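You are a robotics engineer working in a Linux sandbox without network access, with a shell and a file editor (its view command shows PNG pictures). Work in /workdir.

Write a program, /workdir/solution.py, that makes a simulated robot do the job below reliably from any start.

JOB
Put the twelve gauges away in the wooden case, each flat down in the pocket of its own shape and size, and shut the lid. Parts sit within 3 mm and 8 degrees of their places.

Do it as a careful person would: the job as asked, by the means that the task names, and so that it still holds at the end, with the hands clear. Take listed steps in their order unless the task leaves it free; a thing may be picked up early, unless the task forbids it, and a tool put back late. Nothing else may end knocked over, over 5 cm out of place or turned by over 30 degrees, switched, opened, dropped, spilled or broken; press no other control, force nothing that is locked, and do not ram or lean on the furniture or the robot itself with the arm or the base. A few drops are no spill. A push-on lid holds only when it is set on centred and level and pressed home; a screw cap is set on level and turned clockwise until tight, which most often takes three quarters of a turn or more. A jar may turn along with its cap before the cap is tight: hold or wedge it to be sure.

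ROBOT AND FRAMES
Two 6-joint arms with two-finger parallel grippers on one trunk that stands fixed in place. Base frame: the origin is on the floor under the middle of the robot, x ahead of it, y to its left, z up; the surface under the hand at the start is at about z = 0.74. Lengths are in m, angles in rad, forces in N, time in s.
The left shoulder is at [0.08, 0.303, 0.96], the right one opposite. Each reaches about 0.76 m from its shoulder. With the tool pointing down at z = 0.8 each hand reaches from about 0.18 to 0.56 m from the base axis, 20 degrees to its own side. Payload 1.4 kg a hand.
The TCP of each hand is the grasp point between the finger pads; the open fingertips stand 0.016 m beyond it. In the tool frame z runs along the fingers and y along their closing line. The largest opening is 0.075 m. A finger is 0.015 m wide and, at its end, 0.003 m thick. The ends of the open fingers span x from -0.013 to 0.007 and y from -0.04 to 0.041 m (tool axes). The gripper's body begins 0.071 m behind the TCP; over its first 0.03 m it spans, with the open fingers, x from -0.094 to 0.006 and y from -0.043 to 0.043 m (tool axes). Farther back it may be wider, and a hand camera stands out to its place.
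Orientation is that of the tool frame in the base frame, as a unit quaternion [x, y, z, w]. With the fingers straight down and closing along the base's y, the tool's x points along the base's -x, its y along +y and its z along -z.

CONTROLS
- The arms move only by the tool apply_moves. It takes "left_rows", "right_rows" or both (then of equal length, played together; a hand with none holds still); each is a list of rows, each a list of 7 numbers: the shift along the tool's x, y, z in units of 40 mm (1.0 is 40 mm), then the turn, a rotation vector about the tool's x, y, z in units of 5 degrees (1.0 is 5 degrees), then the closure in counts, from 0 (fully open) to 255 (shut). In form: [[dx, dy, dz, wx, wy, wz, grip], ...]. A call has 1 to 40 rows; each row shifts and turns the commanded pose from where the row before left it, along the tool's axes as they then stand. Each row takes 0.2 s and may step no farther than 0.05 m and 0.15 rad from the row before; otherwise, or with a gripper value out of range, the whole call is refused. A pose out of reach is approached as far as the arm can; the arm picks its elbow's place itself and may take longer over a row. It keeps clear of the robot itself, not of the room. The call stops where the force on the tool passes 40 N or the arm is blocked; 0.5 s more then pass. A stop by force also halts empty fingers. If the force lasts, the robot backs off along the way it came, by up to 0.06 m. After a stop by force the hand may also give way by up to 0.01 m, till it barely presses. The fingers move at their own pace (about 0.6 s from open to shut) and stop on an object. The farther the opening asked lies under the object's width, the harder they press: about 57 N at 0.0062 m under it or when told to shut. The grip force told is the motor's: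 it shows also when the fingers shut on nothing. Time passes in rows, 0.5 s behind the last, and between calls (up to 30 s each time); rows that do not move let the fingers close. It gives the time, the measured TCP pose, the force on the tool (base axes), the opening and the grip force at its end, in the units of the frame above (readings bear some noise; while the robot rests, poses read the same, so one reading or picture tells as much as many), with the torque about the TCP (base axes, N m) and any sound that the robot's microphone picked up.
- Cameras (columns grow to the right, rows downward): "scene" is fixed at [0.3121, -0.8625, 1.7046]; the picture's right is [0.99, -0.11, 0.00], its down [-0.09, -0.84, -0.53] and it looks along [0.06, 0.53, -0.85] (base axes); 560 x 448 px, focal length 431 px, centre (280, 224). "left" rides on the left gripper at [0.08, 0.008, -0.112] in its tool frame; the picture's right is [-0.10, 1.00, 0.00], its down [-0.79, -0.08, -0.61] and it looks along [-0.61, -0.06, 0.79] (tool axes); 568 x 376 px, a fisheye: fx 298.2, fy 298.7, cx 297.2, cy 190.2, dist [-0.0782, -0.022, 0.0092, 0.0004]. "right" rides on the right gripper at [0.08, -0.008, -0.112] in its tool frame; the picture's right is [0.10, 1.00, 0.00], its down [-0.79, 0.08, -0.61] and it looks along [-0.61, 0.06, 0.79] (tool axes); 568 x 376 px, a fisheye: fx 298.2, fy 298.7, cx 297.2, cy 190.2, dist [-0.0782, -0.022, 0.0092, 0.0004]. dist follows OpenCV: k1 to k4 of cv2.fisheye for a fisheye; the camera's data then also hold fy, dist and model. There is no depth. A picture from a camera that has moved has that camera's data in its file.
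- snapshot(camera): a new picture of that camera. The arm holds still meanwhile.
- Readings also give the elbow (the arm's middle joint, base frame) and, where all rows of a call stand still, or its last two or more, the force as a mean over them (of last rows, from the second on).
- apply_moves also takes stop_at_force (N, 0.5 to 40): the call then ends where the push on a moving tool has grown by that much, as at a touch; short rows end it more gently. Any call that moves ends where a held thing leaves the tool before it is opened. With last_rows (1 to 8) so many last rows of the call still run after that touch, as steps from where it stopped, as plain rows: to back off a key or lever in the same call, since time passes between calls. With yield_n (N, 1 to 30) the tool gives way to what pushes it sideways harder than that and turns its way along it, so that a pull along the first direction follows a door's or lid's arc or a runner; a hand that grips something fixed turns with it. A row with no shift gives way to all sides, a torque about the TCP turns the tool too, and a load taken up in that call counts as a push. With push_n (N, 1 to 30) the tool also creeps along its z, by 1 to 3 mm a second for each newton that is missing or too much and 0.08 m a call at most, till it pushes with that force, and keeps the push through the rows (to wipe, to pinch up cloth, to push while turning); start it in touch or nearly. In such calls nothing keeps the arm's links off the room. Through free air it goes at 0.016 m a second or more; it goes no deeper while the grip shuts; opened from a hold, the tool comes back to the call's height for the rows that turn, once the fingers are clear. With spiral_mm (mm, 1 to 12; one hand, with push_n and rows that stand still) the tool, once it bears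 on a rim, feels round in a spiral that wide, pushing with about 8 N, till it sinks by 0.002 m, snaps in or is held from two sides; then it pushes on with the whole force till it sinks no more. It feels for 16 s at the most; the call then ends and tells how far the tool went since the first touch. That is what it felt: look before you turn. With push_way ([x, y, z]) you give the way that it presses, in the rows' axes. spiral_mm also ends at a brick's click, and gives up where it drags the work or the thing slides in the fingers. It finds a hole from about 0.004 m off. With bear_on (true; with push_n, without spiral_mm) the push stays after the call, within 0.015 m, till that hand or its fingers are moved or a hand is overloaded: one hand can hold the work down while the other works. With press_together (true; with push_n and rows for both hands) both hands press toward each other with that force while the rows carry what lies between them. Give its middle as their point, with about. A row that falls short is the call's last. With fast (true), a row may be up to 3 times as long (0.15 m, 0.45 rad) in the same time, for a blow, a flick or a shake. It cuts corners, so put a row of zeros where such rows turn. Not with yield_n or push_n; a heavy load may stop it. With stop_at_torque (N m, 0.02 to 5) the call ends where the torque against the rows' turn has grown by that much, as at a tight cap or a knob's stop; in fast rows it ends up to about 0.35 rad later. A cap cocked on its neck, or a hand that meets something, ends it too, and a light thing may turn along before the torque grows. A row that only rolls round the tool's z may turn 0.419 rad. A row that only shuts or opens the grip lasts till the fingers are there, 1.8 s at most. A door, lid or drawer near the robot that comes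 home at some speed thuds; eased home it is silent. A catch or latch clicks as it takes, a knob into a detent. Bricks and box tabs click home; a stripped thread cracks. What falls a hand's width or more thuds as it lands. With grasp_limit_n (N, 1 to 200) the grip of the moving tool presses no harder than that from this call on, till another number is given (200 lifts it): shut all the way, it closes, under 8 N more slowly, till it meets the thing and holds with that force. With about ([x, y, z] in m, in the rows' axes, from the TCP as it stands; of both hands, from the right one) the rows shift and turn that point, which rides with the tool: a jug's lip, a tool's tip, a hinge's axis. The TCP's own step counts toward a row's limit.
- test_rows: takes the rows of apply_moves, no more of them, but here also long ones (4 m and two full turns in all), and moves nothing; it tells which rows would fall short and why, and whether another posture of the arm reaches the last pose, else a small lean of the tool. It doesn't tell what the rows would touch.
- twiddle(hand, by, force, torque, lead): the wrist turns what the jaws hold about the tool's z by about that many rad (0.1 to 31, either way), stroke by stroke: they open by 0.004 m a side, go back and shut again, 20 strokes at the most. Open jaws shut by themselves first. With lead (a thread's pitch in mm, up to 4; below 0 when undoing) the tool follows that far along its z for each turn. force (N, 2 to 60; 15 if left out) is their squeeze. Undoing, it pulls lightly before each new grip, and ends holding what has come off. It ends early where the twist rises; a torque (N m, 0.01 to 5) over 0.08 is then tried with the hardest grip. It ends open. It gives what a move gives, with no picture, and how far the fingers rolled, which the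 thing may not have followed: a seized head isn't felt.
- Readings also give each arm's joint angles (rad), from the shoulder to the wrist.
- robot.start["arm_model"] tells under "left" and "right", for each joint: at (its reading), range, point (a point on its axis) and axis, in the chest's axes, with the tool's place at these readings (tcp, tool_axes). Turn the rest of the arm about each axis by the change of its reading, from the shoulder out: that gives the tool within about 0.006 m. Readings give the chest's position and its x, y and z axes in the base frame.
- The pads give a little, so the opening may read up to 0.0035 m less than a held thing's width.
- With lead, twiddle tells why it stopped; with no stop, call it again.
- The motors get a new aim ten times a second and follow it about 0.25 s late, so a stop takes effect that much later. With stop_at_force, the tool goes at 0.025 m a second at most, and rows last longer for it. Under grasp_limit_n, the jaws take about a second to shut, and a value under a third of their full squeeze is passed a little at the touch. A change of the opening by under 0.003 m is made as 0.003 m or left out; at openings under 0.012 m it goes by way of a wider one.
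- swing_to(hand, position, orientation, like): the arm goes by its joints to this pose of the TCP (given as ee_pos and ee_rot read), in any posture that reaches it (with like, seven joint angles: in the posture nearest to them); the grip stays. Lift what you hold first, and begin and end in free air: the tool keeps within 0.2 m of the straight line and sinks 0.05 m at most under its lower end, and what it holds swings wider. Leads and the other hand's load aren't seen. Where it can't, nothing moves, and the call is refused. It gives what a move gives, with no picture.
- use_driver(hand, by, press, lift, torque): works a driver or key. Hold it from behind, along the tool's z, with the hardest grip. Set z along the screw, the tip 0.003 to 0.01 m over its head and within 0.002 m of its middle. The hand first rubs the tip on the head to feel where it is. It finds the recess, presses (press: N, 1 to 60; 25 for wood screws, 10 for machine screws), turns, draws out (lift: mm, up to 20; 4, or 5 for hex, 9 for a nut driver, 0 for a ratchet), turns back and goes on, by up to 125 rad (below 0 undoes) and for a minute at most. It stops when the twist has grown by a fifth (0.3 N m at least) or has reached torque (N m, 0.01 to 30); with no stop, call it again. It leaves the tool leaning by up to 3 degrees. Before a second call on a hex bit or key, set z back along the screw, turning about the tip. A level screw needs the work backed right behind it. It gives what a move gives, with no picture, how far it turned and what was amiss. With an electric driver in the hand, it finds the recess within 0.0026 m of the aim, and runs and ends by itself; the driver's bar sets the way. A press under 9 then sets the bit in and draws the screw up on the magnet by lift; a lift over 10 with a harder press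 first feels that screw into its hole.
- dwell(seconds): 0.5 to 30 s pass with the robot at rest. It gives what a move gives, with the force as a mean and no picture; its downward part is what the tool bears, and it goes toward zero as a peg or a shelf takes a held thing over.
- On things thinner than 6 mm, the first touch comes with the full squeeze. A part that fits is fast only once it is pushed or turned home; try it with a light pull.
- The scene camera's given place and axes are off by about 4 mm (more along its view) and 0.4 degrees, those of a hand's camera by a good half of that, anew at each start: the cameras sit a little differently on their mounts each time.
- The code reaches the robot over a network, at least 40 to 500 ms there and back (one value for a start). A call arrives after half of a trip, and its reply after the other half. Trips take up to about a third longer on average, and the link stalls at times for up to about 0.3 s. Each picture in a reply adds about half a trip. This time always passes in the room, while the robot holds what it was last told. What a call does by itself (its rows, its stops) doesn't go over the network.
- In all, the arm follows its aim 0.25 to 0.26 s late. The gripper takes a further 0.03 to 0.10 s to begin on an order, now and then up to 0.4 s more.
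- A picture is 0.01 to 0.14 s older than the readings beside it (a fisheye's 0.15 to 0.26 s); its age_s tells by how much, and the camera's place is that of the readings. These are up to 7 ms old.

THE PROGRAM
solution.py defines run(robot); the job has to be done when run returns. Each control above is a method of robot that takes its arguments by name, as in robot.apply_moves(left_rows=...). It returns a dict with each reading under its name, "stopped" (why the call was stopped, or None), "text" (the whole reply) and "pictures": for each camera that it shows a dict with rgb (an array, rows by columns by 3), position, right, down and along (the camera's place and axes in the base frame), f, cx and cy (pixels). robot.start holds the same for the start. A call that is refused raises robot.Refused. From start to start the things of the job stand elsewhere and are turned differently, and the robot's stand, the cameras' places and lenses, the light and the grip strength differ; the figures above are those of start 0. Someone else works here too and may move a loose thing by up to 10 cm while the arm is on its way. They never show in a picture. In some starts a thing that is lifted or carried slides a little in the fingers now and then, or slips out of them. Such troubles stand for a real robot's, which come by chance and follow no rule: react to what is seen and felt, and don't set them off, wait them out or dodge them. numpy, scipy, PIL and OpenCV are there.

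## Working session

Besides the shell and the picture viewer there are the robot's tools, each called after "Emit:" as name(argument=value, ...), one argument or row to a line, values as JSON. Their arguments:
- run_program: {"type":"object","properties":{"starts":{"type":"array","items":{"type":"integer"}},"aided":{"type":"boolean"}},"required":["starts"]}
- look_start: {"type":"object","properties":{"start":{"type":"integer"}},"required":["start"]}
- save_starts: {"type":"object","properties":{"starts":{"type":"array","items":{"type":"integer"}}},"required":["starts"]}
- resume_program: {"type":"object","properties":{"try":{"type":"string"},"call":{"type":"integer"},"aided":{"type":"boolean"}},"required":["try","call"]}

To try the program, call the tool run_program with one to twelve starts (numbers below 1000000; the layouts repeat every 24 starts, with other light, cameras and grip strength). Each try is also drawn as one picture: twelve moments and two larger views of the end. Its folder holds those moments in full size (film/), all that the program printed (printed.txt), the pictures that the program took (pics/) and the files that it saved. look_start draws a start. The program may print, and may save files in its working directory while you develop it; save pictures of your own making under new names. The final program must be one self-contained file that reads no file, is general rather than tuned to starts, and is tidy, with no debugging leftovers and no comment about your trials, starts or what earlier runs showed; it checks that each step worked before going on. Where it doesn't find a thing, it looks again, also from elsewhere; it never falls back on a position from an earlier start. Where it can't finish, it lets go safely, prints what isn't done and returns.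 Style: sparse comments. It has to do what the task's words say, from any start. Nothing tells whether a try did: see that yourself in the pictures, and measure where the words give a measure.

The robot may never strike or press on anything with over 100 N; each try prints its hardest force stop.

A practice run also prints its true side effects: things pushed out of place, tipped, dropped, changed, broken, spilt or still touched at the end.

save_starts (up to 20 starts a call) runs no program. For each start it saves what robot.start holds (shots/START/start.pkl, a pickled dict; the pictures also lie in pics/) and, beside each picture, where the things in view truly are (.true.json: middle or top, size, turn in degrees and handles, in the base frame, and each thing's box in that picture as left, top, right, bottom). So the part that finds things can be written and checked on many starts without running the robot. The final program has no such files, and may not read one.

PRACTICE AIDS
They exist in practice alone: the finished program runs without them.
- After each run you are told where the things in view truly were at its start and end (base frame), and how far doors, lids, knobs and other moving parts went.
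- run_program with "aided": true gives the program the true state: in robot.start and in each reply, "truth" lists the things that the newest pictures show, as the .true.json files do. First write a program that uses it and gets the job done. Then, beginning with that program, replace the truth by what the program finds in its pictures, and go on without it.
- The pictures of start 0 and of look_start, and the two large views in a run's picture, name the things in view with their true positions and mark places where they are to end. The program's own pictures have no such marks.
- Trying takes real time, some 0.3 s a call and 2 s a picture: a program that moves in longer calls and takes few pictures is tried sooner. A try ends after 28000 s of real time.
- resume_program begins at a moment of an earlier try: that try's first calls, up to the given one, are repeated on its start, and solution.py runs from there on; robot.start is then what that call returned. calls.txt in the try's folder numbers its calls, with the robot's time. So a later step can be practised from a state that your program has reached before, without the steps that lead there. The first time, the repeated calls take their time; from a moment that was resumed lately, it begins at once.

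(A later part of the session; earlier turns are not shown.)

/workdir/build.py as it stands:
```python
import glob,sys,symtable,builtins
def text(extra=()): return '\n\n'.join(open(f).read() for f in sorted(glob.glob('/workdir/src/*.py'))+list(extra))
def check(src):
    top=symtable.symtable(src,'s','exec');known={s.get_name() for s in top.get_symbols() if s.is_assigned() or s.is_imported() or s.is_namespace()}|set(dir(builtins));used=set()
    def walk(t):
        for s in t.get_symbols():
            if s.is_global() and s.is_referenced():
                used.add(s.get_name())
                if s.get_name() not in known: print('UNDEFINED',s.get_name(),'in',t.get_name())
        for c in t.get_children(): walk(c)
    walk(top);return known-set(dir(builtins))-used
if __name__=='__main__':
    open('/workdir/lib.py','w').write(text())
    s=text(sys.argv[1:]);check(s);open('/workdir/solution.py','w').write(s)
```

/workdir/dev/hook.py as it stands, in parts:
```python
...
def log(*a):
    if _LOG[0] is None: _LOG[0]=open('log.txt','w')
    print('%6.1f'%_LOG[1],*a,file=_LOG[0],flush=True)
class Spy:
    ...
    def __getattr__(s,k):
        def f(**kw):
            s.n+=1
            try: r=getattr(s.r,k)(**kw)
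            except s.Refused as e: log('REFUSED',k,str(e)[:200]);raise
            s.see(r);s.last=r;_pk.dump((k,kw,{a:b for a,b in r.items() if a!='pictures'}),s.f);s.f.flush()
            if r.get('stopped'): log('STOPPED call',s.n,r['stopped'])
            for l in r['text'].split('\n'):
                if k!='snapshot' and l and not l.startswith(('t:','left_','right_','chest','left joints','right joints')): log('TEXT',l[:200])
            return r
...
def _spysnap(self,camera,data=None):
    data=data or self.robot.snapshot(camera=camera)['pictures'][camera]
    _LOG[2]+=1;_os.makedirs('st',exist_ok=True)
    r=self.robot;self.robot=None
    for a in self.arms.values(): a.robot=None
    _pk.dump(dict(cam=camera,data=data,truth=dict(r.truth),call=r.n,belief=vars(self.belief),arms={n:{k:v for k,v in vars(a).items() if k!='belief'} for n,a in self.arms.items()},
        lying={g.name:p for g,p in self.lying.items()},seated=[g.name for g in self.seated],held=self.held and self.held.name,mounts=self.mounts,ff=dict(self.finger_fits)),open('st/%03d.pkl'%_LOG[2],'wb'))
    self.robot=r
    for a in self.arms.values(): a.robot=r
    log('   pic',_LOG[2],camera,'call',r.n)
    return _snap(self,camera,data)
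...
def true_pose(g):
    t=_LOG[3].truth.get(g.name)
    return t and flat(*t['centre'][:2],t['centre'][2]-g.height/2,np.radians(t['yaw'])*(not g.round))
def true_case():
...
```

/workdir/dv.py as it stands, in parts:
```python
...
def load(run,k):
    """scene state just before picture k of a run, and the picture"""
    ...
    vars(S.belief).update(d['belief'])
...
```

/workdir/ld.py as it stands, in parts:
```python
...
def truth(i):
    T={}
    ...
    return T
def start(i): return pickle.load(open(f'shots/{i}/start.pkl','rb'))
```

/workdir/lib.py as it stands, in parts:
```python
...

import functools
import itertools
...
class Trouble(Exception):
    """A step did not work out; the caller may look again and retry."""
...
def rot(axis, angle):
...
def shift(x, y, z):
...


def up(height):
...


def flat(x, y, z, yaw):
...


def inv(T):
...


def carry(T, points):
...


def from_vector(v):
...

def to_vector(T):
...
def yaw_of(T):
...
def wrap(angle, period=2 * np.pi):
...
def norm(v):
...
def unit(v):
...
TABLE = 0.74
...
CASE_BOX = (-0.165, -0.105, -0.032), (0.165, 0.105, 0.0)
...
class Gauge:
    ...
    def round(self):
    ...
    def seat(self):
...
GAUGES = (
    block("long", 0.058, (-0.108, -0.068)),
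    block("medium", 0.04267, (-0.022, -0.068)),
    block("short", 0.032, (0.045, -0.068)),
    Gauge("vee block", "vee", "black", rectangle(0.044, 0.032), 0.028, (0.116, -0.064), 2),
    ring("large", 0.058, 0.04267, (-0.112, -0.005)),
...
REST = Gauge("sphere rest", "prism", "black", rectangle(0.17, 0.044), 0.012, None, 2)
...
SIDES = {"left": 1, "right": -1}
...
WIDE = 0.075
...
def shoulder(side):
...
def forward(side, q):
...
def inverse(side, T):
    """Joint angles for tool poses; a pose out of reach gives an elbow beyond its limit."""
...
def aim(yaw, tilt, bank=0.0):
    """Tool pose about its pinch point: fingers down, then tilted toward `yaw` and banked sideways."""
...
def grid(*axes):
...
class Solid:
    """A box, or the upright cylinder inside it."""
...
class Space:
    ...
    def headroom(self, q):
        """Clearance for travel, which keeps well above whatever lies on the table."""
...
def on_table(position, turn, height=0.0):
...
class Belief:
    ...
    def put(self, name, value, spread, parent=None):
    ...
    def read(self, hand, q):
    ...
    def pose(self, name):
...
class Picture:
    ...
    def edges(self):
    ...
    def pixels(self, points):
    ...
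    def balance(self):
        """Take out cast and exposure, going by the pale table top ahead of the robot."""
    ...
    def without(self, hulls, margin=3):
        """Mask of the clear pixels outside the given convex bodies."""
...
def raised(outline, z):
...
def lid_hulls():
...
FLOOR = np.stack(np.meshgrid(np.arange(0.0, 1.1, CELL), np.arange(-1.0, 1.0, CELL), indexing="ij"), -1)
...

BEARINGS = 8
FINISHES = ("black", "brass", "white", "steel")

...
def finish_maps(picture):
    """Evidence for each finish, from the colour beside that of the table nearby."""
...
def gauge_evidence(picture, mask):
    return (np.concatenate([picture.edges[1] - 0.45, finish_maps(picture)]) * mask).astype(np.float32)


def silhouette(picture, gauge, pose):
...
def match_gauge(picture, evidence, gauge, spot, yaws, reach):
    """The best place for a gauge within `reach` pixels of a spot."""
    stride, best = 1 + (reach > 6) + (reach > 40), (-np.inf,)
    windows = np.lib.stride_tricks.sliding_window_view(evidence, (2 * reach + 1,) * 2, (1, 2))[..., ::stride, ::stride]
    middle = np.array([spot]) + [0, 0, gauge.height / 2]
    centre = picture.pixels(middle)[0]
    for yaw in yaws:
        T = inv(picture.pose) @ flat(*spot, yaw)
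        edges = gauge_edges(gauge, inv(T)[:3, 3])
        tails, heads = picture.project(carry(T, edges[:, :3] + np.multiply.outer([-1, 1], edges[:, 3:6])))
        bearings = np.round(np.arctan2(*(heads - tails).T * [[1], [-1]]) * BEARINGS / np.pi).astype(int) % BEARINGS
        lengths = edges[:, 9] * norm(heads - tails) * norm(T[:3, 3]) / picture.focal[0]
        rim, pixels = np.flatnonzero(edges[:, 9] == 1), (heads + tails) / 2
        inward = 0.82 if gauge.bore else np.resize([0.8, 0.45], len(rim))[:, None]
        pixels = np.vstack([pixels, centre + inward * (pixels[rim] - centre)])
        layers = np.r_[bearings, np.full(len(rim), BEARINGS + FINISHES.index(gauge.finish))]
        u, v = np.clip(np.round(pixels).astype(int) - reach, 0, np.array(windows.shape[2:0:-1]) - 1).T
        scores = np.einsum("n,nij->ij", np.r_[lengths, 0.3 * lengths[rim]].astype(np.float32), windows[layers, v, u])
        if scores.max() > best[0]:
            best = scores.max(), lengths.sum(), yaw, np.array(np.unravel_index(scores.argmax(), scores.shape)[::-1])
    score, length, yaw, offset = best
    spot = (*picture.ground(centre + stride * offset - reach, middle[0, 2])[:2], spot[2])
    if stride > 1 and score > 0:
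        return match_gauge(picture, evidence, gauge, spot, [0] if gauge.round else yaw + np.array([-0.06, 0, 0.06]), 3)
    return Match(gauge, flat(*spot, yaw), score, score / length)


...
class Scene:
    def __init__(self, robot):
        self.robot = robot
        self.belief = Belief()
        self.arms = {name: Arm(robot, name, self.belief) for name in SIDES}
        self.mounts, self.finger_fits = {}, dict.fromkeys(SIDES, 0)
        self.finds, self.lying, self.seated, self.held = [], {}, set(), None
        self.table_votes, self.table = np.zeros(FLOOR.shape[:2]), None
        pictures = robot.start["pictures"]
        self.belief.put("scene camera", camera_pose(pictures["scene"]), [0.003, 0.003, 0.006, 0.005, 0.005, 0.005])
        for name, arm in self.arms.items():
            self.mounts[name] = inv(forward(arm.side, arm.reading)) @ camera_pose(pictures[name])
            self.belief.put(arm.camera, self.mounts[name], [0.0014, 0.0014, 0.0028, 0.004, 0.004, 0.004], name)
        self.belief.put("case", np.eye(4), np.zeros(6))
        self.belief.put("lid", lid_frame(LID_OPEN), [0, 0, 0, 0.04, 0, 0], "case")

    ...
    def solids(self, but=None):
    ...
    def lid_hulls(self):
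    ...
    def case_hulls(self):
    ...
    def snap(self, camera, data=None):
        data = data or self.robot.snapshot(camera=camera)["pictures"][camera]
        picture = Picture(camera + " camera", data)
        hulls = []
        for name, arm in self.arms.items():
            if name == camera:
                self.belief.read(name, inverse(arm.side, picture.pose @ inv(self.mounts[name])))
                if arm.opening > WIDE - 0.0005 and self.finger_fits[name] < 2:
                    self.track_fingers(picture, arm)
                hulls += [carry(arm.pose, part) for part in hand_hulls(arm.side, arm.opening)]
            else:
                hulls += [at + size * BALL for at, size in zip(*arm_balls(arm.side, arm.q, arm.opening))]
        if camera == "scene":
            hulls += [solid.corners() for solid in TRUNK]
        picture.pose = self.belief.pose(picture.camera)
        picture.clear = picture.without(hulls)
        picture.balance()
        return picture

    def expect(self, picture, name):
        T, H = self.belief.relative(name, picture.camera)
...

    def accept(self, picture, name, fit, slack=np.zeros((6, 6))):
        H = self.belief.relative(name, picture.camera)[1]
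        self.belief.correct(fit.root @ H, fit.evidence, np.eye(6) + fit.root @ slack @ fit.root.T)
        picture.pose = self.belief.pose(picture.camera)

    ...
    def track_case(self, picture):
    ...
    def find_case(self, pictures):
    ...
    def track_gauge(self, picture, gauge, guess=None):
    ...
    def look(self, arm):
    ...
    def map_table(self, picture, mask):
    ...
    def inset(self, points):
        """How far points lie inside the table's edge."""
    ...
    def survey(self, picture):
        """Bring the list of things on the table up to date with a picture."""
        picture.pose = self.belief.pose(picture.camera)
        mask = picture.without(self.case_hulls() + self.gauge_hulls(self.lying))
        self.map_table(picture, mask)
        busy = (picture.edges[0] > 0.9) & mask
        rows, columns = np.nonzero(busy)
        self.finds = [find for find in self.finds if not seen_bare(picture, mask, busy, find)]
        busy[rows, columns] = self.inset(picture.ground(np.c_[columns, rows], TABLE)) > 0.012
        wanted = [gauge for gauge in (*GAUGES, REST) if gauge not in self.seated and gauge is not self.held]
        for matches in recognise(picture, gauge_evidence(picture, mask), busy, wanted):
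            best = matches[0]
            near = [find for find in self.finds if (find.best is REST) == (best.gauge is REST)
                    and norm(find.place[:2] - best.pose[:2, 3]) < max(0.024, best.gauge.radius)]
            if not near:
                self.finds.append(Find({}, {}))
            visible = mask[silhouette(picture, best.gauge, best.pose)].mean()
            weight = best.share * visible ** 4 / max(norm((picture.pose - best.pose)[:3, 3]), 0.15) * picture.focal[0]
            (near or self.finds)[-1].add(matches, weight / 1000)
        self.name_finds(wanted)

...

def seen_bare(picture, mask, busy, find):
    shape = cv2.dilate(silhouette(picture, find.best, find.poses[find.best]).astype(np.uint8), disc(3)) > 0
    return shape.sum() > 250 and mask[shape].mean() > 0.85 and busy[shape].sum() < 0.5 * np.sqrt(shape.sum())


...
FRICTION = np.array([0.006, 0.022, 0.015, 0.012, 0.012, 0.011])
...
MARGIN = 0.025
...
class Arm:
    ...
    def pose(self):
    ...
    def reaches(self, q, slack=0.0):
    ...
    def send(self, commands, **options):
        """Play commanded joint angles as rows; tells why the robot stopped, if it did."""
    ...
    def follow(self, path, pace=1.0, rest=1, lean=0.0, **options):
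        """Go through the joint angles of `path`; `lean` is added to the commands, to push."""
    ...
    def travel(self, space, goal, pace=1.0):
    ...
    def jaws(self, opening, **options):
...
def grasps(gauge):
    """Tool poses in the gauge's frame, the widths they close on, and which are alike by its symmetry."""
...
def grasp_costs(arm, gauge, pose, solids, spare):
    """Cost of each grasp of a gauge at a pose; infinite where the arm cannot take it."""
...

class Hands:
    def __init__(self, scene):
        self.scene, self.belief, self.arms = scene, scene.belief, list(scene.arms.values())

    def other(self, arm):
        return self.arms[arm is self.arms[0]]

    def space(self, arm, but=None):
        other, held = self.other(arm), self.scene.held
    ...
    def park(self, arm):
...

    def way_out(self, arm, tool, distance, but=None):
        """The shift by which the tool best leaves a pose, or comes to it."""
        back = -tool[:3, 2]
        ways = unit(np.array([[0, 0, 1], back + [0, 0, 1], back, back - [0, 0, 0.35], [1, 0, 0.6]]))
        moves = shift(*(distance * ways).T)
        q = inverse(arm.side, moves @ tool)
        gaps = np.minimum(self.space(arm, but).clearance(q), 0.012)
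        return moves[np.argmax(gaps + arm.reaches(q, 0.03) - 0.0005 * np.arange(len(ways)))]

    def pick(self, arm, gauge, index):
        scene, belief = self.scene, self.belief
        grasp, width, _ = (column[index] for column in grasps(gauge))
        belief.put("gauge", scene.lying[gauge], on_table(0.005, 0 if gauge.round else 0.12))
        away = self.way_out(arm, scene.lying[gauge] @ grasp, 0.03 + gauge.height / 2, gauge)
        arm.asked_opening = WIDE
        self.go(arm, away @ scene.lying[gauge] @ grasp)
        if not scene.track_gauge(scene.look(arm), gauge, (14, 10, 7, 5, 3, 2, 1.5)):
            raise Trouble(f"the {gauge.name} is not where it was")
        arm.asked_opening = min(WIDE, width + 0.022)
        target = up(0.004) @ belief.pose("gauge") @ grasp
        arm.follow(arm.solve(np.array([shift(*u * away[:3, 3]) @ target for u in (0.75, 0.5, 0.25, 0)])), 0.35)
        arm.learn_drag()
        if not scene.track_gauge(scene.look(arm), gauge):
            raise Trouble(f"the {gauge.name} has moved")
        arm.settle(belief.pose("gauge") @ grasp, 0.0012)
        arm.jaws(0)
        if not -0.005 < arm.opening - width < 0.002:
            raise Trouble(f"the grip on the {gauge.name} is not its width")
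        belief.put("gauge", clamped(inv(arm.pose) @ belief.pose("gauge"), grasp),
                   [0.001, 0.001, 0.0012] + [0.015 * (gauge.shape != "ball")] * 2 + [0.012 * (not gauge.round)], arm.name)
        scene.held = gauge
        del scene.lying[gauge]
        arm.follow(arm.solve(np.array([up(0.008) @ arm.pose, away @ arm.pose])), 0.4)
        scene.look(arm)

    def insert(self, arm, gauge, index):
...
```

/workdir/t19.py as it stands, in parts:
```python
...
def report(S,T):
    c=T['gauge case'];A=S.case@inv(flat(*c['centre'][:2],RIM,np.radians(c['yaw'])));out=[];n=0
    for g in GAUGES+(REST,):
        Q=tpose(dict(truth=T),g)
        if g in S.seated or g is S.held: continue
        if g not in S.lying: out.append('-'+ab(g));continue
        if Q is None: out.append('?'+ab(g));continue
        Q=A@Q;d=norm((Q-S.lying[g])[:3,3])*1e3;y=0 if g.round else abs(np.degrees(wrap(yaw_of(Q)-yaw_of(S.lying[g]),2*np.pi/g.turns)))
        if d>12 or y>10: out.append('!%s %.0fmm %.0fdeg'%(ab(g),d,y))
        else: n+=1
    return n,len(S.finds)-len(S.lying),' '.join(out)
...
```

```bash
cd /workdir && cat > ed.py <<'E'
import glob
def rep(old,new,count=1):
    hits=[f for f in sorted(glob.glob('/workdir/src/*.py')) if old in open(f).read()]
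    n=sum(open(f).read().count(old) for f in hits)
    if n==0 or (count and n!=count): print('!! %d matches:'%n,old[:70]);return
    for f in hits: s=open(f).read();open(f,'w').write(s.replace(old,new))
def cut(a,b,new):
    """replace from a up to (not including) b; b None = end of file"""
    hits=[f for f in sorted(glob.glob('/workdir/src/*.py')) if a in open(f).read()]
    if len(hits)!=1: print('!! %d files:'%len(hits),a[:70]);return
    s=open(hits[0]).read();i=s.index(a);j=len(s) if b is None else s.index(b,i+1);open(hits[0],'w').write(s[:i]+new+s[j:])
E
python3 - <<'E'
from ed import *
rep('''    return (np.concatenate([picture.edges[1] - 0.45, finish_maps(picture)]) * mask).astype(np.float32)''','''    evidence = (np.concatenate([picture.edges[1] - 0.45, finish_maps(picture)]) * mask).astype(np.float32)
    return np.pad(evidence, ((0, 0), (BORDER, BORDER), (BORDER, BORDER)))''')
rep("BEARINGS = 8\n","BEARINGS, BORDER = 8, 200\n")
rep("np.round(pixels).astype(int) - reach, 0,","np.round(pixels).astype(int) + BORDER - reach, 0,")
rep("visible = mask[silhouette(picture, best.gauge, best.pose)].mean()","shape = silhouette(picture, best.gauge, best.pose)\n            visible = mask[shape].sum() / (shape.sum() + 1)")
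rep("self.table_votes, self.table = np.zeros(FLOOR.shape[:2]), None","self.table_votes, self.covered = np.zeros((2, *FLOOR.shape[:2]))\n        self.table, self.open_view = None, {}")
rep('''        picture.balance()
''','''        picture.balance()
        if camera in self.arms and (camera not in self.open_view or self.arms[camera].opening > WIDE - 0.002):
            self.open_view[camera] = copy.copy(picture)
''')
rep("import functools","import copy\nimport functools")
rep('''        self.map_table(picture, mask)
''','''        self.map_table(picture, mask)
        self.covered = np.maximum(self.covered, view_quality(picture, mask, FLOOR.reshape(-1, 2)).reshape(self.covered.shape))
''')
rep('''        picture.pose = self.belief.pose(picture.camera)
        mask = picture.without(self.case_hulls()''','''        picture.pose = self.belief.pose(picture.camera)
        if not self.calibrated(picture):
            return
        mask = picture.without(self.case_hulls()''')
rep('''    def accept(self''','''    def calibrated(self, picture):
        return np.trace(self.expect(picture, "case")[1][3:, 3:]) < 0.03 ** 2

    def accept(self''')
rep('''def seen_bare(''','''def view_quality(picture, mask, spots):
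    """From 0 to 1: how well a gauge at each spot on the table would show."""
    points = raised(spots, TABLE + 0.012)
    sight = picture.pose[:3, 3] - points
    scale = picture.focal[0] / norm(sight)
    u, v = np.clip(picture.pixels(points), 0, np.array(mask.shape[::-1]) - 1).astype(int).T
    room = cv2.distanceTransform(mask, cv2.DIST_L2, 3)[v, u] / scale
    return np.clip(room / 0.015 - 0.6, 0, 1) * np.clip(scale * unit(sight)[:, 2] / 700, 0, 1)


def seen_bare(''')
rep('''class Hands:''','''def clamped(gauge, in_hand, grasp):
    """Where shut jaws leave a gauge: in their middle, square to the pads."""
    middle = up(gauge.radius if gauge.shape == "ball" else gauge.height - 0.005)
    centred = in_hand @ middle
    centred[1, 3] = 0
    centred[:3, :3] = cv2.Rodrigues(np.cross((in_hand @ grasp)[:3, 1], [0, 1, 0]))[0] @ in_hand[:3, :3]
    return centred @ inv(middle)


class Hands:''')
rep("clamped(inv(arm.pose)","clamped(gauge, inv(arm.pose)")
rep('''    def way_out(''','''    def viewpoints(self, arm, spots):
        """Postures to look from, how well each shows the spots, and how much it shows of the case."""
        swing, out, height, tilt, turn = grid(np.arange(-1.2, 1.1, 0.3), [0.22, 0.32, 0.42, 0.52, 0.6], [0.9, 1.03],
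                                              [-0.2, 0.15, 0.5, 0.85], [-1.2, 0, 1.2])
        q = inverse(arm.side, flat(*shoulder(arm.side)[:2], 0, arm.side * swing) @ shift(out, 0, height)
                    @ aim(0, tilt) @ rot(2, turn))
        q = q[arm.reaches(q)]
        q = q[self.space(arm).headroom(q) > MARGIN + 0.003]
        q = q[np.random.default_rng(0).permutation(len(q))[:110]]
        picture, case, lid = self.scene.open_view[arm.name], self.scene.case_hulls(), self.scene.lid_hulls()
        pockets = carry(self.scene.case, np.array([gauge.seat[:3, 3] for gauge in GAUGES]))[:, :2]
        for posture in q:
            picture.pose = forward(arm.side, posture) @ self.belief.value[arm.camera]
            inside = (inv(self.belief.pose("lid")) @ picture.pose)[2, 3] < 0.03
            yield (arm, posture, view_quality(picture, picture.without(case), spots),
                   view_quality(picture, picture.without(lid), pockets).mean() * (1 if inside else 0.3))

    def look_from(self, arm, posture):
        self.park(self.other(arm))
        arm.asked_opening = WIDE
        arm.travel(self.space(arm), posture)
        self.scene.survey(self.scene.look(arm))

    def search(self, enough):
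        """Look at the parts of the table not yet seen well, the most telling view first."""
        scene = self.scene
        for arm in self.arms:
            self.park(arm)
        cells = np.zeros(scene.covered.shape, bool)
        cells[::3, ::3] = True
        cells &= (scene.inset(FLOOR) > 0.02) & (norm(np.abs(FLOOR) - shoulder(1)[:2]) < 0.74)
        views = [view for arm in self.arms for view in self.viewpoints(arm, FLOOR[cells])]
        for arm in self.arms:
            own = sorted((view for view in views if view[0] is arm), key=lambda view: -view[3])
            for view in own[:3]:
                if not scene.calibrated(scene.open_view[arm.name]):
                    self.look_from(*view[:2])
        arm = None
        for _ in range(12):
            gains = [np.maximum(quality.clip(0, 0.7) - scene.covered[cells], 0).sum() * min(1, 0.6 + of_case)
                     * (1 if hand is arm else 0.5) for hand, _, quality, of_case in views]
            log('   gain', max(gains), len(scene.lying))
            if max(gains) < enough(): 
                break
            arm, posture, _, _ = views.pop(np.argmax(gains))
            self.look_from(arm, posture)

    def way_out(''')
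rep('''        if not scene.track_gauge(scene.look(arm), gauge, (14, 10, 7, 5, 3, 2, 1.5)):
            raise Trouble(f"the {gauge.name} is not where it was")
''','''        picture = scene.look(arm)
        scene.survey(picture)
        planned, found = belief.pose("gauge"), scene.lying.get(gauge)
        if found is None or norm((found - planned)[:3, 3]) > 0.015:
            raise Trouble(f"the {gauge.name} is not where it was")
        turn = wrap(yaw_of(found) - yaw_of(planned), 2 * np.pi / gauge.turns) * (not gauge.round)
        belief.put("gauge", flat(*found[:3, 3], yaw_of(planned) + turn),
                   on_table(0.004, 0.08 * (not gauge.round), 0.002 * (found[2, 3] > TABLE + 0.004)))
        if abs(turn) > 0.2 or not scene.track_gauge(picture, gauge):
            raise Trouble(f"the {gauge.name} does not look as expected")
''')
E
cat > dev/r1.py <<'E'
ab=lambda g:''.join(w[0] for w in g.name.split())
def report(S):
    A=S.case@inv(true_case());out=[];n=0
    for g in GAUGES+(REST,):
        Q=true_pose(g)
        if g in S.seated or g is S.held: continue
        if g not in S.lying: out.append('-'+ab(g));continue
        if Q is None: out.append('?'+ab(g));continue
        Q=A@Q;d=norm((Q-S.lying[g])[:3,3])*1e3;y=0 if g.round else abs(np.degrees(wrap(yaw_of(Q)-yaw_of(S.lying[g]),2*np.pi/g.turns)))
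        if d>8 or y>8: out.append('!%s %.0fmm %.0fdeg'%(ab(g),d,y))
        else: n+=1
    return n,len(S.finds)-len(S.lying),' '.join(out)
def run(robot):
    robot=Spy(robot);S=Scene(robot);H=Hands(S)
    P=[S.snap(c,robot.start['pictures'][c]) for c in('scene','left','right')];S.find_case(P)
    for p in P: S.survey(p)
    for a in H.arms: H.park(a)
    p=S.snap('scene');S.track_case(p);S.survey(p)
    H.search(lambda:60)
    log('case err',to_vector(inv(true_case())@S.case)*1e3,report(S))
    fails={};a=None
    while True:
        best=(25,);last=a
        for g in S.lying:
            if fails.get(g,0)>1 or g is REST: continue
            sol=S.solids(g);low=[Solid(up(-.012)@S.case,CASE_BOX)]+sol[1:];k=grasps(g)[2]
            for a in H.arms:
                c1=grasp_costs(a,g,S.lying[g],sol,.018)
                if not np.isfinite(c1.min()): continue
                c2=grasp_costs(a,g,S.case@g.seat,low,.008);i=np.flatnonzero(c1<99);j=np.flatnonzero(c2<99)
                if not len(j): continue
                C=c1[i,None]+c2[j]+99*(k[i,None]!=k[j]);m,n=np.unravel_index(C.argmin(),C.shape)
                if C.min()+(a is not last)*2<best[0]: best=(C.min()+(a is not last)*2,g,a,i[m],j[n])
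        if len(best)==1: break
        c,g,a,i,j=best;log('==',g.name,a.name,'%.1f'%c,grasps(g)[2][i],'cpu %.0f'%_time.process_time(),report(S))
        try:
            H.pick(a,g,i);log('  width %.1f'%(a.opening*1e3));H.insert(a,g,j);log('  TRUE',to_vector(inv(true_case()@g.seat)@true_pose(g))[:3]*1e3,robot.truth[g.name]['tilt'])
        except Trouble as e:
            log('TROUBLE',e);fails[g]=fails.get(g,0)+1
            if S.held: break
            a.jaws(min(WIDE,a.opening+.02))
    print(len(S.seated),'cpu',_time.process_time())
E
sed -i "s/mounts=self.mounts,/table=self.table,/" dev/hook.py
python3 build.py dev/hook.py dev/r1.py
```

```text
(no output)
```

Emit:
run_program(
  starts=[7],
  aided=true,
)

```text
start 7: the program ran to its end; ended at 234 s after 194 calls; force stops 0; side effects: g ring large is still touched; picture: runs/009_start7/film.png
truly, at the start (base frame, m): gauge case middle [0.464, -0.075, 0.756], turned -100.0 degrees; long gauge block middle [0.325, 0.137, 0.752], turned -180.0 degrees; medium gauge block middle [0.518, -0.353, 0.752], turned -168.0 degrees; short gauge block middle [0.442, 0.383, 0.752], turned -101.0 degrees; vee block middle [0.262, -0.022, 0.754], turned 54.0 degrees; large ring gauge middle [0.402, -0.334, 0.752], turned 39.0 degrees; medium ring gauge middle [0.375, 0.253, 0.752], turned 41.0 degrees; small ring gauge middle [0.288, -0.414, 0.752], turned -58.0 degrees; hexagon gauge middle [0.297, 0.218, 0.752], turned 113.0 degrees; angle gauge middle [0.26, -0.232, 0.752], turned 20.0 degrees; large master sphere middle [0.369, 0.377, 0.761], turned 93.0 degrees; medium master sphere middle [0.224, 0.255, 0.757], turned -33.0 degrees; small master sphere middle [0.311, 0.333, 0.754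], turned -107.0 degrees; sphere rest middle [0.48, 0.216, 0.746], turned -90.0 degrees
truly, at the end (base frame, m): gauge case middle [0.464, -0.075, 0.756], turned -100.0 degrees; long gauge block middle [0.325, 0.137, 0.752], turned -180.0 degrees; medium gauge block middle [0.518, -0.353, 0.752], turned -168.0 degrees; short gauge block middle [0.442, 0.383, 0.752], turned -101.0 degrees; vee block middle [0.38, -0.178, 0.774], turned 79.0 degrees; large ring gauge middle [0.396, -0.332, 0.788], turned 39.0 degrees; medium ring gauge middle [0.375, 0.253, 0.752], turned 41.0 degrees; small ring gauge middle [0.451, -0.119, 0.772], turned -8.0 degrees; hexagon gauge middle [0.297, 0.218, 0.752], turned 113.0 degrees; angle gauge middle [0.26, -0.232, 0.752], turned 20.0 degrees; large master sphere middle [0.369, 0.377, 0.761], turned 93.0 degrees; medium master sphere middle [0.224, 0.255, 0.757], turned -33.0 degrees; small master sphere middle [0.311, 0.333, 0.754], turned -107.0 degrees; gauge case lid middle [0.632, -0.106, 0.863], turned to 112.0 degrees (shut 0.0, open 112.0); sphere rest middle [0.48, 0.216, 0.746], turned -90.0 degrees
truly, parts that move: gauge case lid turns from 0 (shut) to 112 (open) degrees: 112 at the start, 112 to 112 on the way, 112 at the end
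2 cpu 41.458790882
```

```bash
cd /workdir; grep -v "fit case" runs/009_start7/log.txt | cut -c1-130 | sed -n '6,200p' | grep -v settled | tr -s ' ' | awk '/ pic /{printf "%s ",$3;next}{print}'
```

```text
4  8.4 gain 50.74290810488528 13
 8.4 case err [ 0.7 2.6 0. 0. 0. -12. ] (13, 0, '')
 8.4 == small ring gauge right 2.2 0 cpu 9 (13, 0, '')
5  15.4 fit right 23/26 [-0. 0. 0. -0.2 0.5 0. ]
 15.4 fit gauge 41/52 [ 0.4 0. -0.6 1. -1.2 -0.5]
6  18.3 fit gauge 31/51 [ 0.6 -0.2 -0.8 1.4 -1.7 0.1]
7  23.6 fit gauge 19/35 [ 0.2 -0.4 -0.3 -0.3 5.6 -0. ]
 23.6 width 35.0
8  28.4 fit gauge 20/36 [ 0.1 0.2 -0.5 4.2 5.4 -0. ]
9  33.7 fit gauge 19/35 [-0.2 -0. -0.1 -0.3 3.6 -0. ]
 33.7 looked [ 1.4 -0.6 15.2 -0.5 -5.7 2.8]
10  38.3 fit gauge 19/35 [ 0.1 -0.1 -0.2 -2.6 -1.9 -0. ]
 38.3 looked [ 1.6 -1. 12.8 -0.1 -2.2 -0.6]
11  42.8 fit gauge 21/35 [-0.2 -0. 0. -0.8 -0. -0. ]
 42.8 looked [ 1.3 -0.4 13.9 1. -1.9 3.1]
12  47.4 fit gauge 19/35 [-0.1 0.1 0.1 0.6 1. -0.1]
 47.4 looked [ 0.9 -1.6 15.1 -4.8 -1. 0.4]
 49.8 down [-0.1 -0.4 8.1 0.2 3.4 -0.5] [ 6.8 21.4 3.7 -6.3 13.6 7.8]
13  49.8 looked [ 0.8 -0. 8.9 2.9 2.8 -1.1]
14  54.5 fit gauge 20/35 [ 0.1 -0.1 -0.1 -0.1 1.5 -0. ]
 54.5 looked [-0.1 1.3 16.3 3.4 -0.1 1.5]
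15  57.1 fit gauge 19/35 [ 0. 0.1 -0. 0.7 0.5 -0. ]
 57.1 looked [ 0.5 -1.1 14.9 0.1 3.8 0.1]
16  61.6 looked [ 0.5 1.2 15.4 6.2 0.6 0.1]
17  66.2 fit gauge 22/36 [ 0.1 0.2 -0.1 -0.3 1.7 -0. ]
 66.2 looked [ 1.1 -1.9 14.6 -2.7 -1.9 2.8]
 68.6 down [ 0.1 0.1 10.3 3.1 0.7 -0.2] [ -4.1 27.3 4.3 -14.4 10.7 7.3]
18  68.6 fit gauge 23/35 [ 0. -0.1 -0. -1. -0.5 -0. ]
 68.6 looked [ 0.5 0.3 11. 4.5 0.4 1.9]
19  73.2 fit gauge 21/35 [ 0.1 -0.1 -0.1 -0.5 0.7 -0. ]
 73.2 looked [ 0.2 1.2 15.7 4.5 0.3 4.2]
20  77.8 fit gauge 23/35 [ 0.3 -0.2 -0.3 -0.4 -0.6 -0. ]
 77.8 looked [ 1.7 -1. 14. -5.1 -2.3 -1.4]
21  82.3 fit gauge 18/35 [-0.1 0. -0. -0.2 -0.5 -0. ]
 82.3 looked [ 0.8 -0.8 14.7 -0.9 -0.4 7.4]
22  83.7 fit gauge 19/35 [ 0. -0.1 -0.2 -0. -0.4 0. ]
 83.7 looked [ 0.2 -0.3 16.2 -1.5 -0.7 -0.7]
 86.1 down [ 0. -0.9 4.4 1. 1.7 -0.9] [-3.5 20.4 0.5 0.5 -5.9 -8.7]
23  86.1 looked [ 0.3 -0.4 4.8 3.9 2.7 0.2]
 87.8 home [-0.3 0.2 3.5 0.7 2.2 0.3] [ -2.6 22.4 -15.7 -15.1 -5.3 -6.7]
24  90.8 TRUE [-0.4 -0.2 3. ] 0
 90.8 == vee block right 0.3 0 cpu 14 (10, 1, '!mgb 11mm 5deg !lrg 9mm 0deg')
25  98.1 fit gauge 39/40 [-0.2 -0.5 -0.2 -0.2 -0.3 -8.1]
26  100.7 fit gauge 36/40 [-0. 0.8 0.2 0.4 0.3 -1.2]
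27  107.7 fit gauge 23/25 [ 0.5 0.1 -0.6 -2.4 -0. 0.6]
 107.7 width 31.6
28  111.3 fit gauge 22/24 [-0. -0.1 -0. -0. 3.4 0.2]
29  116.3 fit gauge 19/24 [ 0.1 -0. -0.2 -1.2 3.1 -0. ]
 116.3 looked [-0.5 2.8 17.7 7.3 3.4 2.5]
30  120.8 fit gauge 20/24 [ 0.2 0. -0.3 1. 2.2 0.8]
 120.8 looked [ 0.5 1.6 15.3 -3. 4.1 0.6]
31  125.4 fit gauge 22/25 [-0.1 -0. -0. -0.6 1. -0. ]
 125.4 looked [ 1.8 -0.2 14.2 -1.8 -4. 3.5]
32  130.0 fit gauge 21/24 [ 0.2 0. -0.2 0.4 2.8 0.9]
 130.0 looked [ 0.5 1.8 16.2 0.7 4.1 5.1]
 132.5 down [-0.8 1.7 10.9 10.4 -3.1 4.2] [ -0.6 24.8 9.3 -15.9 11.1 4.4]
33  132.5 fit gauge 19/24 [-0.1 0. -0. 0.8 -0. 0.3]
 132.5 looked [ 0.1 2.6 10.9 10.6 -0.9 6.8]
34  137.2 fit gauge 18/24 [-0. -0. 0. 0.4 1.2 -0.6]
 137.2 looked [ 2.6 -0.3 15.5 -3.3 -1.3 0.6]
35  142.0 fit gauge 22/24 [ 0. 0. 0.1 0.3 2. -0.2]
 142.0 looked [ 2.7 0.5 15.3 2.5 -4.1 2.4]
36  146.6 fit gauge 18/24 [ 0.1 -0. -0.2 0.7 2.2 -1. ]
 146.6 looked [ 0.8 -0.6 14.8 -5.1 -0.7 3.4]
37  151.1 fit gauge 16/24 [ 0.2 0. -0.2 -0.8 1. 1.1]
 151.1 looked [ 1.4 -1.2 14.6 -3.9 -0.7 3.6]
 153.5 down [ 0.3 -0.6 11.2 4.4 0.2 0. ] [ 1.7 29. 1.7 -16.5 19.6 4.3]
38  153.5 fit gauge 20/24 [ 0. -0.1 -0. 0.8 0.2 0.2]
 153.5 looked [ 1. 0.2 11.2 3.1 0.2 1.2]
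39  158.0 fit gauge 23/24 [-0. 0.1 0. 0.7 0.3 1. ]
 158.0 looked [ 2.7 1.8 13.7 -0.5 -0.1 -0.1]
40  162.6 fit gauge 15/24 [-0.1 -0.1 -0. 0.3 0.8 0.3]
 162.6 looked [ 1.6 0.6 14.1 -0. -3.7 3.2]
41  167.3 fit gauge 20/24 [ 0.1 0. -0.1 -0.9 1.3 0.1]
 167.3 looked [ 1.2 1.1 17.6 5.1 3.8 -0.1]
42  171.9 fit gauge 15/24 [ 0. 0. -0.1 0.7 0.7 -0.7]
 171.9 looked [ 1.5 0.4 15.4 -1.5 0.5 1.5]
 174.3 down [ 2. -0.2 10.9 -1.3 -9. -0.3] [ 4.1 21.8 11.3 -29.6 14.8 4.2]
43  174.3 fit gauge 20/24 [-0. 0. 0.1 -0.5 0.6 1.2]
 174.3 looked [ 2.4 0. 10.9 -1.3 -9.9 3.3]
44  178.8 fit gauge 20/24 [ 0.1 -0.1 -0.1 -0.3 0.8 0.7]
 178.8 looked [ 0.1 1.4 15.6 1.3 0.1 6. ]
45  183.4 fit gauge 23/24 [-0.1 -0.1 0.1 0.7 0.3 0.9]
 183.4 looked [ 3.1 0.9 14.7 -3.9 -1. -1.1]
46  188.1 fit gauge 19/24 [ 0. 0. -0.1 -0.3 -0.3 -0.4]
 188.1 looked [ 0.6 2.2 15.2 4.2 2.5 2.1]
47  192.6 fit gauge 20/24 [ 0. 0. 0.1 0.8 -0.8 0.4]
 192.6 looked [ 0. 1.7 16.1 2.4 4.8 4. ]
 195.0 down [-1.5 -0.5 4.9 2.7 0.5 0.4] [ 2.6 9.6 4.7 0.8 19.8 3.1]
48  195.0 fit gauge 13/24 [ 0. -0. -0. 0.4 1.1 -0.1]
 195.0 looked [-0.6 0.5 4.5 4. 1.4 0.5]
 196.7 home [-1.5 -0.2 1.5 2.8 1.6 -2. ] [ -6.4 13. 7. -4. -3. -14.6]
49  199.7 TRUE [ 0. -0.8 3. ] 0
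 199.7 == long gauge block right 0.6 4 cpu 20 (8, 2, '!mgb 13mm 6deg !lrg 11mm 0deg !ag 9mm 1deg')
 199.7 TROUBLE no free way for the arm
 208.7 == long gauge block right 0.6 4 cpu 28 (8, 2, '!mgb 13mm 6deg !lrg 11mm 0deg !ag 9mm 1deg')
 208.7 TROUBLE no free way for the arm
 217.8 == large ring gauge right 0.7 -4 cpu 36 (8, 2, '!mgb 13mm 6deg !lrg 11mm 0deg !ag 9mm 1deg')
50  224.5 fit gauge 46/54 [-0.7 0.1 -0.2 0.4 -0.1 -0.1]
51  227.1 fit gauge 39/54 [-0.2 0.3 -0.2 0.6 -0. -0.4]
52  234.2 fit gauge 32/43 [ 0.7 -0.1 -1.1 0.6 -9.7 0.1]
 234.2 width 57.0
 234.2 TROUBLE no free way for the arm
```

```bash
cd /workdir && cat > sid.py <<'E'
from dv import *
def calls(run):
    f=open(f'runs/{run}/calls.pkl','rb');L=[]
    while True:
        try: L.append(pickle.load(f))
        except Exception: return L
def rd(r,h):
    T=shift(*r[h+'_ee_pos']);T[:3,:3]=Rotation.from_quat(r[h+'_ee_rot']).as_matrix();return T
def series(run,h):
    L=calls(run);T=rd(L[0][2],h);out=[]
    for n,(k,kw,r) in enumerate(L):
        if k=='swing_to' and kw['hand']==h: T=shift(*kw['position']);T[:3,:3]=Rotation.from_quat(kw['orientation']).as_matrix()
        if k=='apply_moves' and h+'_rows' in kw:
            C=[T]
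            for row in kw[h+'_rows']: T=T@from_vector(np.r_[np.array(row[:3])*.04,np.radians(5)*np.array(row[3:6])]);C.append(T)
            out.append((n,inverse(SIDES[h],np.array(C)),inverse(SIDES[h],rd(r,h)),r))
    return out
if __name__=='__main__':
    S=series(sys.argv[1],sys.argv[2])
    for a,b in list(zip(S,S[1:]))[int(sys.argv[3]):int(sys.argv[4])]:
        print(b[0],len(b[1])-1,' | '.join('%5.1f %5.1f %5.1f'%x for x in zip((b[1][-1]-a[1][-1])*1e3,(b[2]-a[2])*1e3,(b[1][-1]-b[2])*1e3)))
E
echo "per joint: dcmd dq lag"; python3 sid.py 009_start7 right 95 125
```

```text
per joint: dcmd dq lag
131 2   1.1   0.7   3.5 |   3.3   4.6  10.0 |  -6.5  -1.5 -30.7 |   0.5  -1.1  15.5 |   1.4   0.4  22.3 |  -1.4  -0.9 -12.4
133 7  -2.3  -0.6   1.7 |  24.4   5.4  29.0 |  41.9   9.5   1.7 | -57.9 -26.0 -16.5 |   1.0   3.7  19.6 |  20.4   3.7   4.3
135 2  -1.0   1.0  -0.3 | -72.8  -3.0 -40.7 | -47.5 -31.0 -14.9 |  57.2  29.5  11.2 | -27.7  -7.1  -1.0 |  -0.6   1.2   2.5
136 2 -15.3  -7.5  -8.1 |  -6.0 -14.6 -32.2 |  35.0  17.9   2.2 | -21.2  -6.6  -3.5 |  27.8   5.0  21.8 | -20.6  -4.8 -13.3
137 2  -2.3  -5.6  -4.8 |  54.8   8.4  14.2 | -18.4   1.7 -17.9 |  -1.2  -5.8   1.1 |  -0.4  -1.2  22.6 |  -0.9   0.1 -14.3
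138 2  15.7   6.0   4.9 |   4.1   8.1  10.3 |  -3.0  -2.1 -18.9 |  17.9   6.1  13.0 |   0.8   0.8  22.5 |  -1.0  -5.2 -10.1
140 2   5.4   8.0   2.2 | -52.1  -2.3 -39.5 |  -0.2  -2.2 -16.9 |   2.2   4.1  11.1 |  -0.2   2.3  20.1 |  19.6   8.0   1.6
141 2 -15.9  -6.6  -7.1 |  -7.3  -9.8 -37.0 |  22.8   1.4   4.6 | -18.8  -5.9  -1.9 | -27.9  -9.7   1.9 | -14.8  -3.6  -9.6
142 2  -2.2  -4.9  -4.3 |  53.9  11.2   5.7 |   1.6   0.7   5.5 |  -0.1   1.2  -3.2 |  25.6   5.0  22.4 |   0.4   0.6  -9.8
143 2  15.6  10.2   1.1 | -51.2  -3.2 -42.3 |   0.9   1.5   4.9 |  -0.8  -3.5  -0.5 |   2.5   5.2  19.7 |  -0.2   1.6 -11.7
145 2  -1.1  -1.9   1.9 |  -6.0  -8.9 -39.4 | -23.6  -1.5 -17.3 |  18.4   5.8  12.1 | -28.4  -7.3  -1.4 |  15.3  -0.3   3.9
146 2   0.7   1.6   0.9 |  52.1   1.7  11.0 |  -0.3   3.3 -20.9 |   0.9  -4.0  16.9 |  25.2   4.4  19.4 |   1.7  -0.0   5.6
147 2 -12.5  -8.5  -3.1 |   5.3   8.7   7.6 |  -3.5  -4.2 -20.1 |   4.9  10.1  11.8 |  -0.2  -0.9  20.1 |   1.7   0.0   7.2
148 2  11.9   4.5   4.3 | -54.4 -15.8 -30.9 |  26.7   6.2   0.4 | -22.7  -8.8  -2.2 |   0.7  -0.0  20.9 |   1.7   1.7   7.2
150 2   1.9   2.7   3.5 |  50.9   7.1  12.9 | -26.0   2.8 -28.4 |  18.3  -2.1  18.2 |   0.6   1.9  19.5 |  -0.8   2.6   3.8
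151 2 -13.6  -6.2  -3.9 |   5.3   7.7  10.5 |  -8.2 -12.1 -24.5 |   6.5   8.2  16.5 | -26.2  -7.6   1.0 | -21.2  -6.0 -11.4
152 2  -0.7   0.4  -4.9 | -47.8  -3.6 -33.6 |  32.5   9.2  -1.2 | -24.0  -4.5  -2.9 |  25.0   4.4  21.6 |   0.3   0.3 -11.4
153 2  -1.1  -1.3  -4.8 |  -2.7  -2.8 -33.5 | -28.2  -3.6 -25.8 |  -0.7  -0.3  -3.3 |   2.1   2.5  21.3 |   0.0  -1.3 -10.0
155 7  14.8   5.9   4.1 |  72.8  17.4  21.8 |  40.7   3.6  11.3 | -38.5 -12.2 -29.6 |  -0.0   6.4  14.8 |  17.2   3.0   4.2
157 2  -2.4  -1.6   3.3 | -72.3 -20.5 -30.0 | -42.6  -1.3 -30.1 |  58.3  12.3  16.3 | -27.2 -12.5   0.1 |  -0.3   1.5   2.4
158 2  -0.2  -0.2   3.3 |  48.1  10.1   8.0 |  -4.2 -18.9 -15.4 |  -0.2   6.0  10.1 |  26.7   3.3  23.5 | -16.0  -5.9  -7.7
159 2  -0.0  -0.4   3.7 | -44.6  -3.6 -33.0 |  34.2  14.5   4.4 | -22.9  -7.0  -5.7 |   2.3   0.9  24.9 |  14.8  -0.4   7.5
160 2   0.4   2.9   1.1 |  -3.0  -1.4 -34.6 |   1.6  -0.2   6.1 |  -2.5  -1.3  -7.0 |   1.4   3.6  22.7 |   5.0   2.8   9.7
162 2  -3.3  -1.7  -0.5 |  -2.1  -0.1 -36.6 |   1.8   0.3   7.6 |  20.5   1.6  11.9 | -30.1  -7.7   0.3 |   3.1   7.0   5.8
163 2 -12.0  -5.7  -6.8 |  -2.0  -4.7 -33.9 |   1.5   9.2  -0.1 |   1.8  -0.0  13.7 |  28.1   7.0  21.4 | -19.7  -3.1 -10.8
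164 2  -1.8  -4.5  -4.1 |  48.7   3.2  11.7 | -23.6  -1.1 -22.6 |   1.8  -0.3  15.8 | -28.0  -8.0   1.5 |  -3.1  -5.6  -8.3
165 2  14.2   5.3   4.8 |   3.6   5.3  10.0 |  -7.1  -5.3 -24.4 |   2.2   2.9  15.1 |  26.8   5.0  23.3 |  18.8   0.9   9.7
167 2   5.2   2.3   7.7 | -50.5  -1.9 -38.6 |  -2.0 -22.4  -4.0 |  -0.9  13.7   0.5 |   0.4   1.8  21.9 |   3.9   5.0   8.6
168 2   3.0   4.1   6.6 |  -4.7  -5.4 -38.0 |  28.5  17.6   6.9 | -25.5 -18.7  -6.3 | -28.6  -7.6   0.8 | -20.2  -1.3 -10.4
169 2 -17.9  -7.8  -3.5 |  52.7   4.3  10.4 |   4.1   5.2   5.9 |   0.5  -4.6  -1.2 |  27.3   4.9  23.2 |  -2.1  -5.1  -7.3
```

```bash
cd /workdir && cat > dev/r2.py <<'E'
def run(robot):
    robot=Spy(robot);S=Scene(robot);rng=np.random.default_rng(0)
    for a,r,tilt in((S.arms['left'],.27,0),(S.arms['right'],.42,.25)):
        T=flat(*shoulder(a.side)[:2],0,.15*a.side)@shift(r,0,.85)@aim(0,tilt);q=inverse(a.side,T);a.follow([q]);down=inverse(a.side,up(-.01)@T)-q
        log('arm',a.name,q,down*1e3)
        s=np.sign(down+1e-6)
        def trial(name,f,n=7):
            E=[];Q=[]
            for k in range(n):
                g=q+rng.normal(0,.003,6);f(g);E.append((forward(a.side,a.reading)-forward(a.side,g))[:3,3]@rot(2,.15*a.side)[:3,:3]*1e3);Q.append((a.reading-g)*1e3)
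            np.set_printoptions(precision=2);log(name,'sd',np.std(E,0,ddof=1),'mean',np.mean(E,0).round(1),'q',np.mean(Q,0).round(),np.std(Q,0).round(1))
        for back,n in((.03,1),(.03,3),(.03,8),(.03,20),(.07,4),(.07,10)):
            def f(g):
                b=g-s*(back+FRICTION)+rng.normal(0,.004,6);a.send(np.vstack([b,b,b,g+s*(FRICTION-back*np.linspace(1,0,n+1)[:,None]),g+s*FRICTION]))
            trial(f'ramp {back} {n}',f)
        for a0,a1,n,hold in((2.,.5,12,1),(1.6,.6,30,1),(2.,.5,14,2)):
            def f(g):
                b=g+rng.normal(0,.02,6);amp=np.repeat(np.linspace(a0,a1,n)*(-1)**np.arange(n),hold);a.send(np.vstack([b,b,g+amp[:,None]*FRICTION,g]))
            trial(f'dither {a0} {n} {hold}',f)
        for k in range(14):
            a.send([a.command+.002*s*FRICTION/.012]);log((a.command-q)*1e3*s,(a.reading-q)*1e3*s)
E
python3 build.py dev/hook.py dev/r2.py
```

```text
(no output)
```

Emit:
run_program(
  starts=[18],
  aided=true,
)

```text
start 18: the program ran to its end; ended at 633 s after 156 calls; force stops 0; side effects: none; picture: runs/010_start18/film.png
truly, at the start (base frame, m): gauge case middle [0.465, 0.061, 0.756], turned -81.0 degrees; long gauge block middle [0.456, 0.343, 0.752], turned -3.0 degrees; medium gauge block middle [0.486, -0.279, 0.752], turned -13.0 degrees; short gauge block middle [0.35, 0.528, 0.752], turned 73.0 degrees; vee block middle [0.398, -0.214, 0.754], turned -127.0 degrees; large ring gauge middle [0.598, -0.205, 0.752], turned 21.0 degrees; medium ring gauge middle [0.341, 0.433, 0.752], turned 156.0 degrees; small ring gauge middle [0.508, -0.202, 0.752], turned -102.0 degrees; hexagon gauge middle [0.542, 0.5, 0.752], turned 75.0 degrees; angle gauge middle [0.358, -0.366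, 0.752], turned 111.0 degrees; large master sphere middle [0.365, 0.292, 0.761], turned 105.0 degrees; medium master sphere middle [0.504, 0.351, 0.757], turned -51.0 degrees; small master sphere middle [0.409, 0.498, 0.754], turned -64.0 degrees; sphere rest middle [0.565, 0.344, 0.746], turned -103.0 degrees; gauge case lid middle [0.634, 0.089, 0.863], turned to 112.0 degrees (shut 0.0, open 112.0)
truly, at the end (base frame, m): gauge case middle [0.465, 0.061, 0.756], turned -81.0 degrees; long gauge block middle [0.456, 0.343, 0.752], turned -3.0 degrees; medium gauge block middle [0.486, -0.279, 0.752], turned -13.0 degrees; short gauge block middle [0.35, 0.528, 0.752], turned 73.0 degrees; vee block middle [0.398, -0.214, 0.754], turned -127.0 degrees; large ring gauge middle [0.598, -0.205, 0.752], turned 21.0 degrees; medium ring gauge middle [0.341, 0.433, 0.752], turned 156.0 degrees; small ring gauge middle [0.508, -0.202, 0.752], turned -102.0 degrees; hexagon gauge middle [0.542, 0.5, 0.752], turned 75.0 degrees; angle gauge middle [0.358, -0.366, 0.752], turned 111.0 degrees; large master sphere middle [0.365, 0.292, 0.761], turned 105.0 degrees; medium master sphere middle [0.504, 0.351, 0.757], turned -51.0 degrees; small master sphere middle [0.409, 0.498, 0.754], turned -64.0 degrees; sphere rest middle [0.565, 0.344, 0.746], turned -103.0 degrees; gauge case lid middle [0.634, 0.089, 0.863], turned to 112.0 degrees (shut 0.0, open 112.0)
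truly, parts that move: gauge case lid turns from 0 (shut) to 112 (open) degrees: 112 at the start, 112 to 112 on the way, 112 at the end
```

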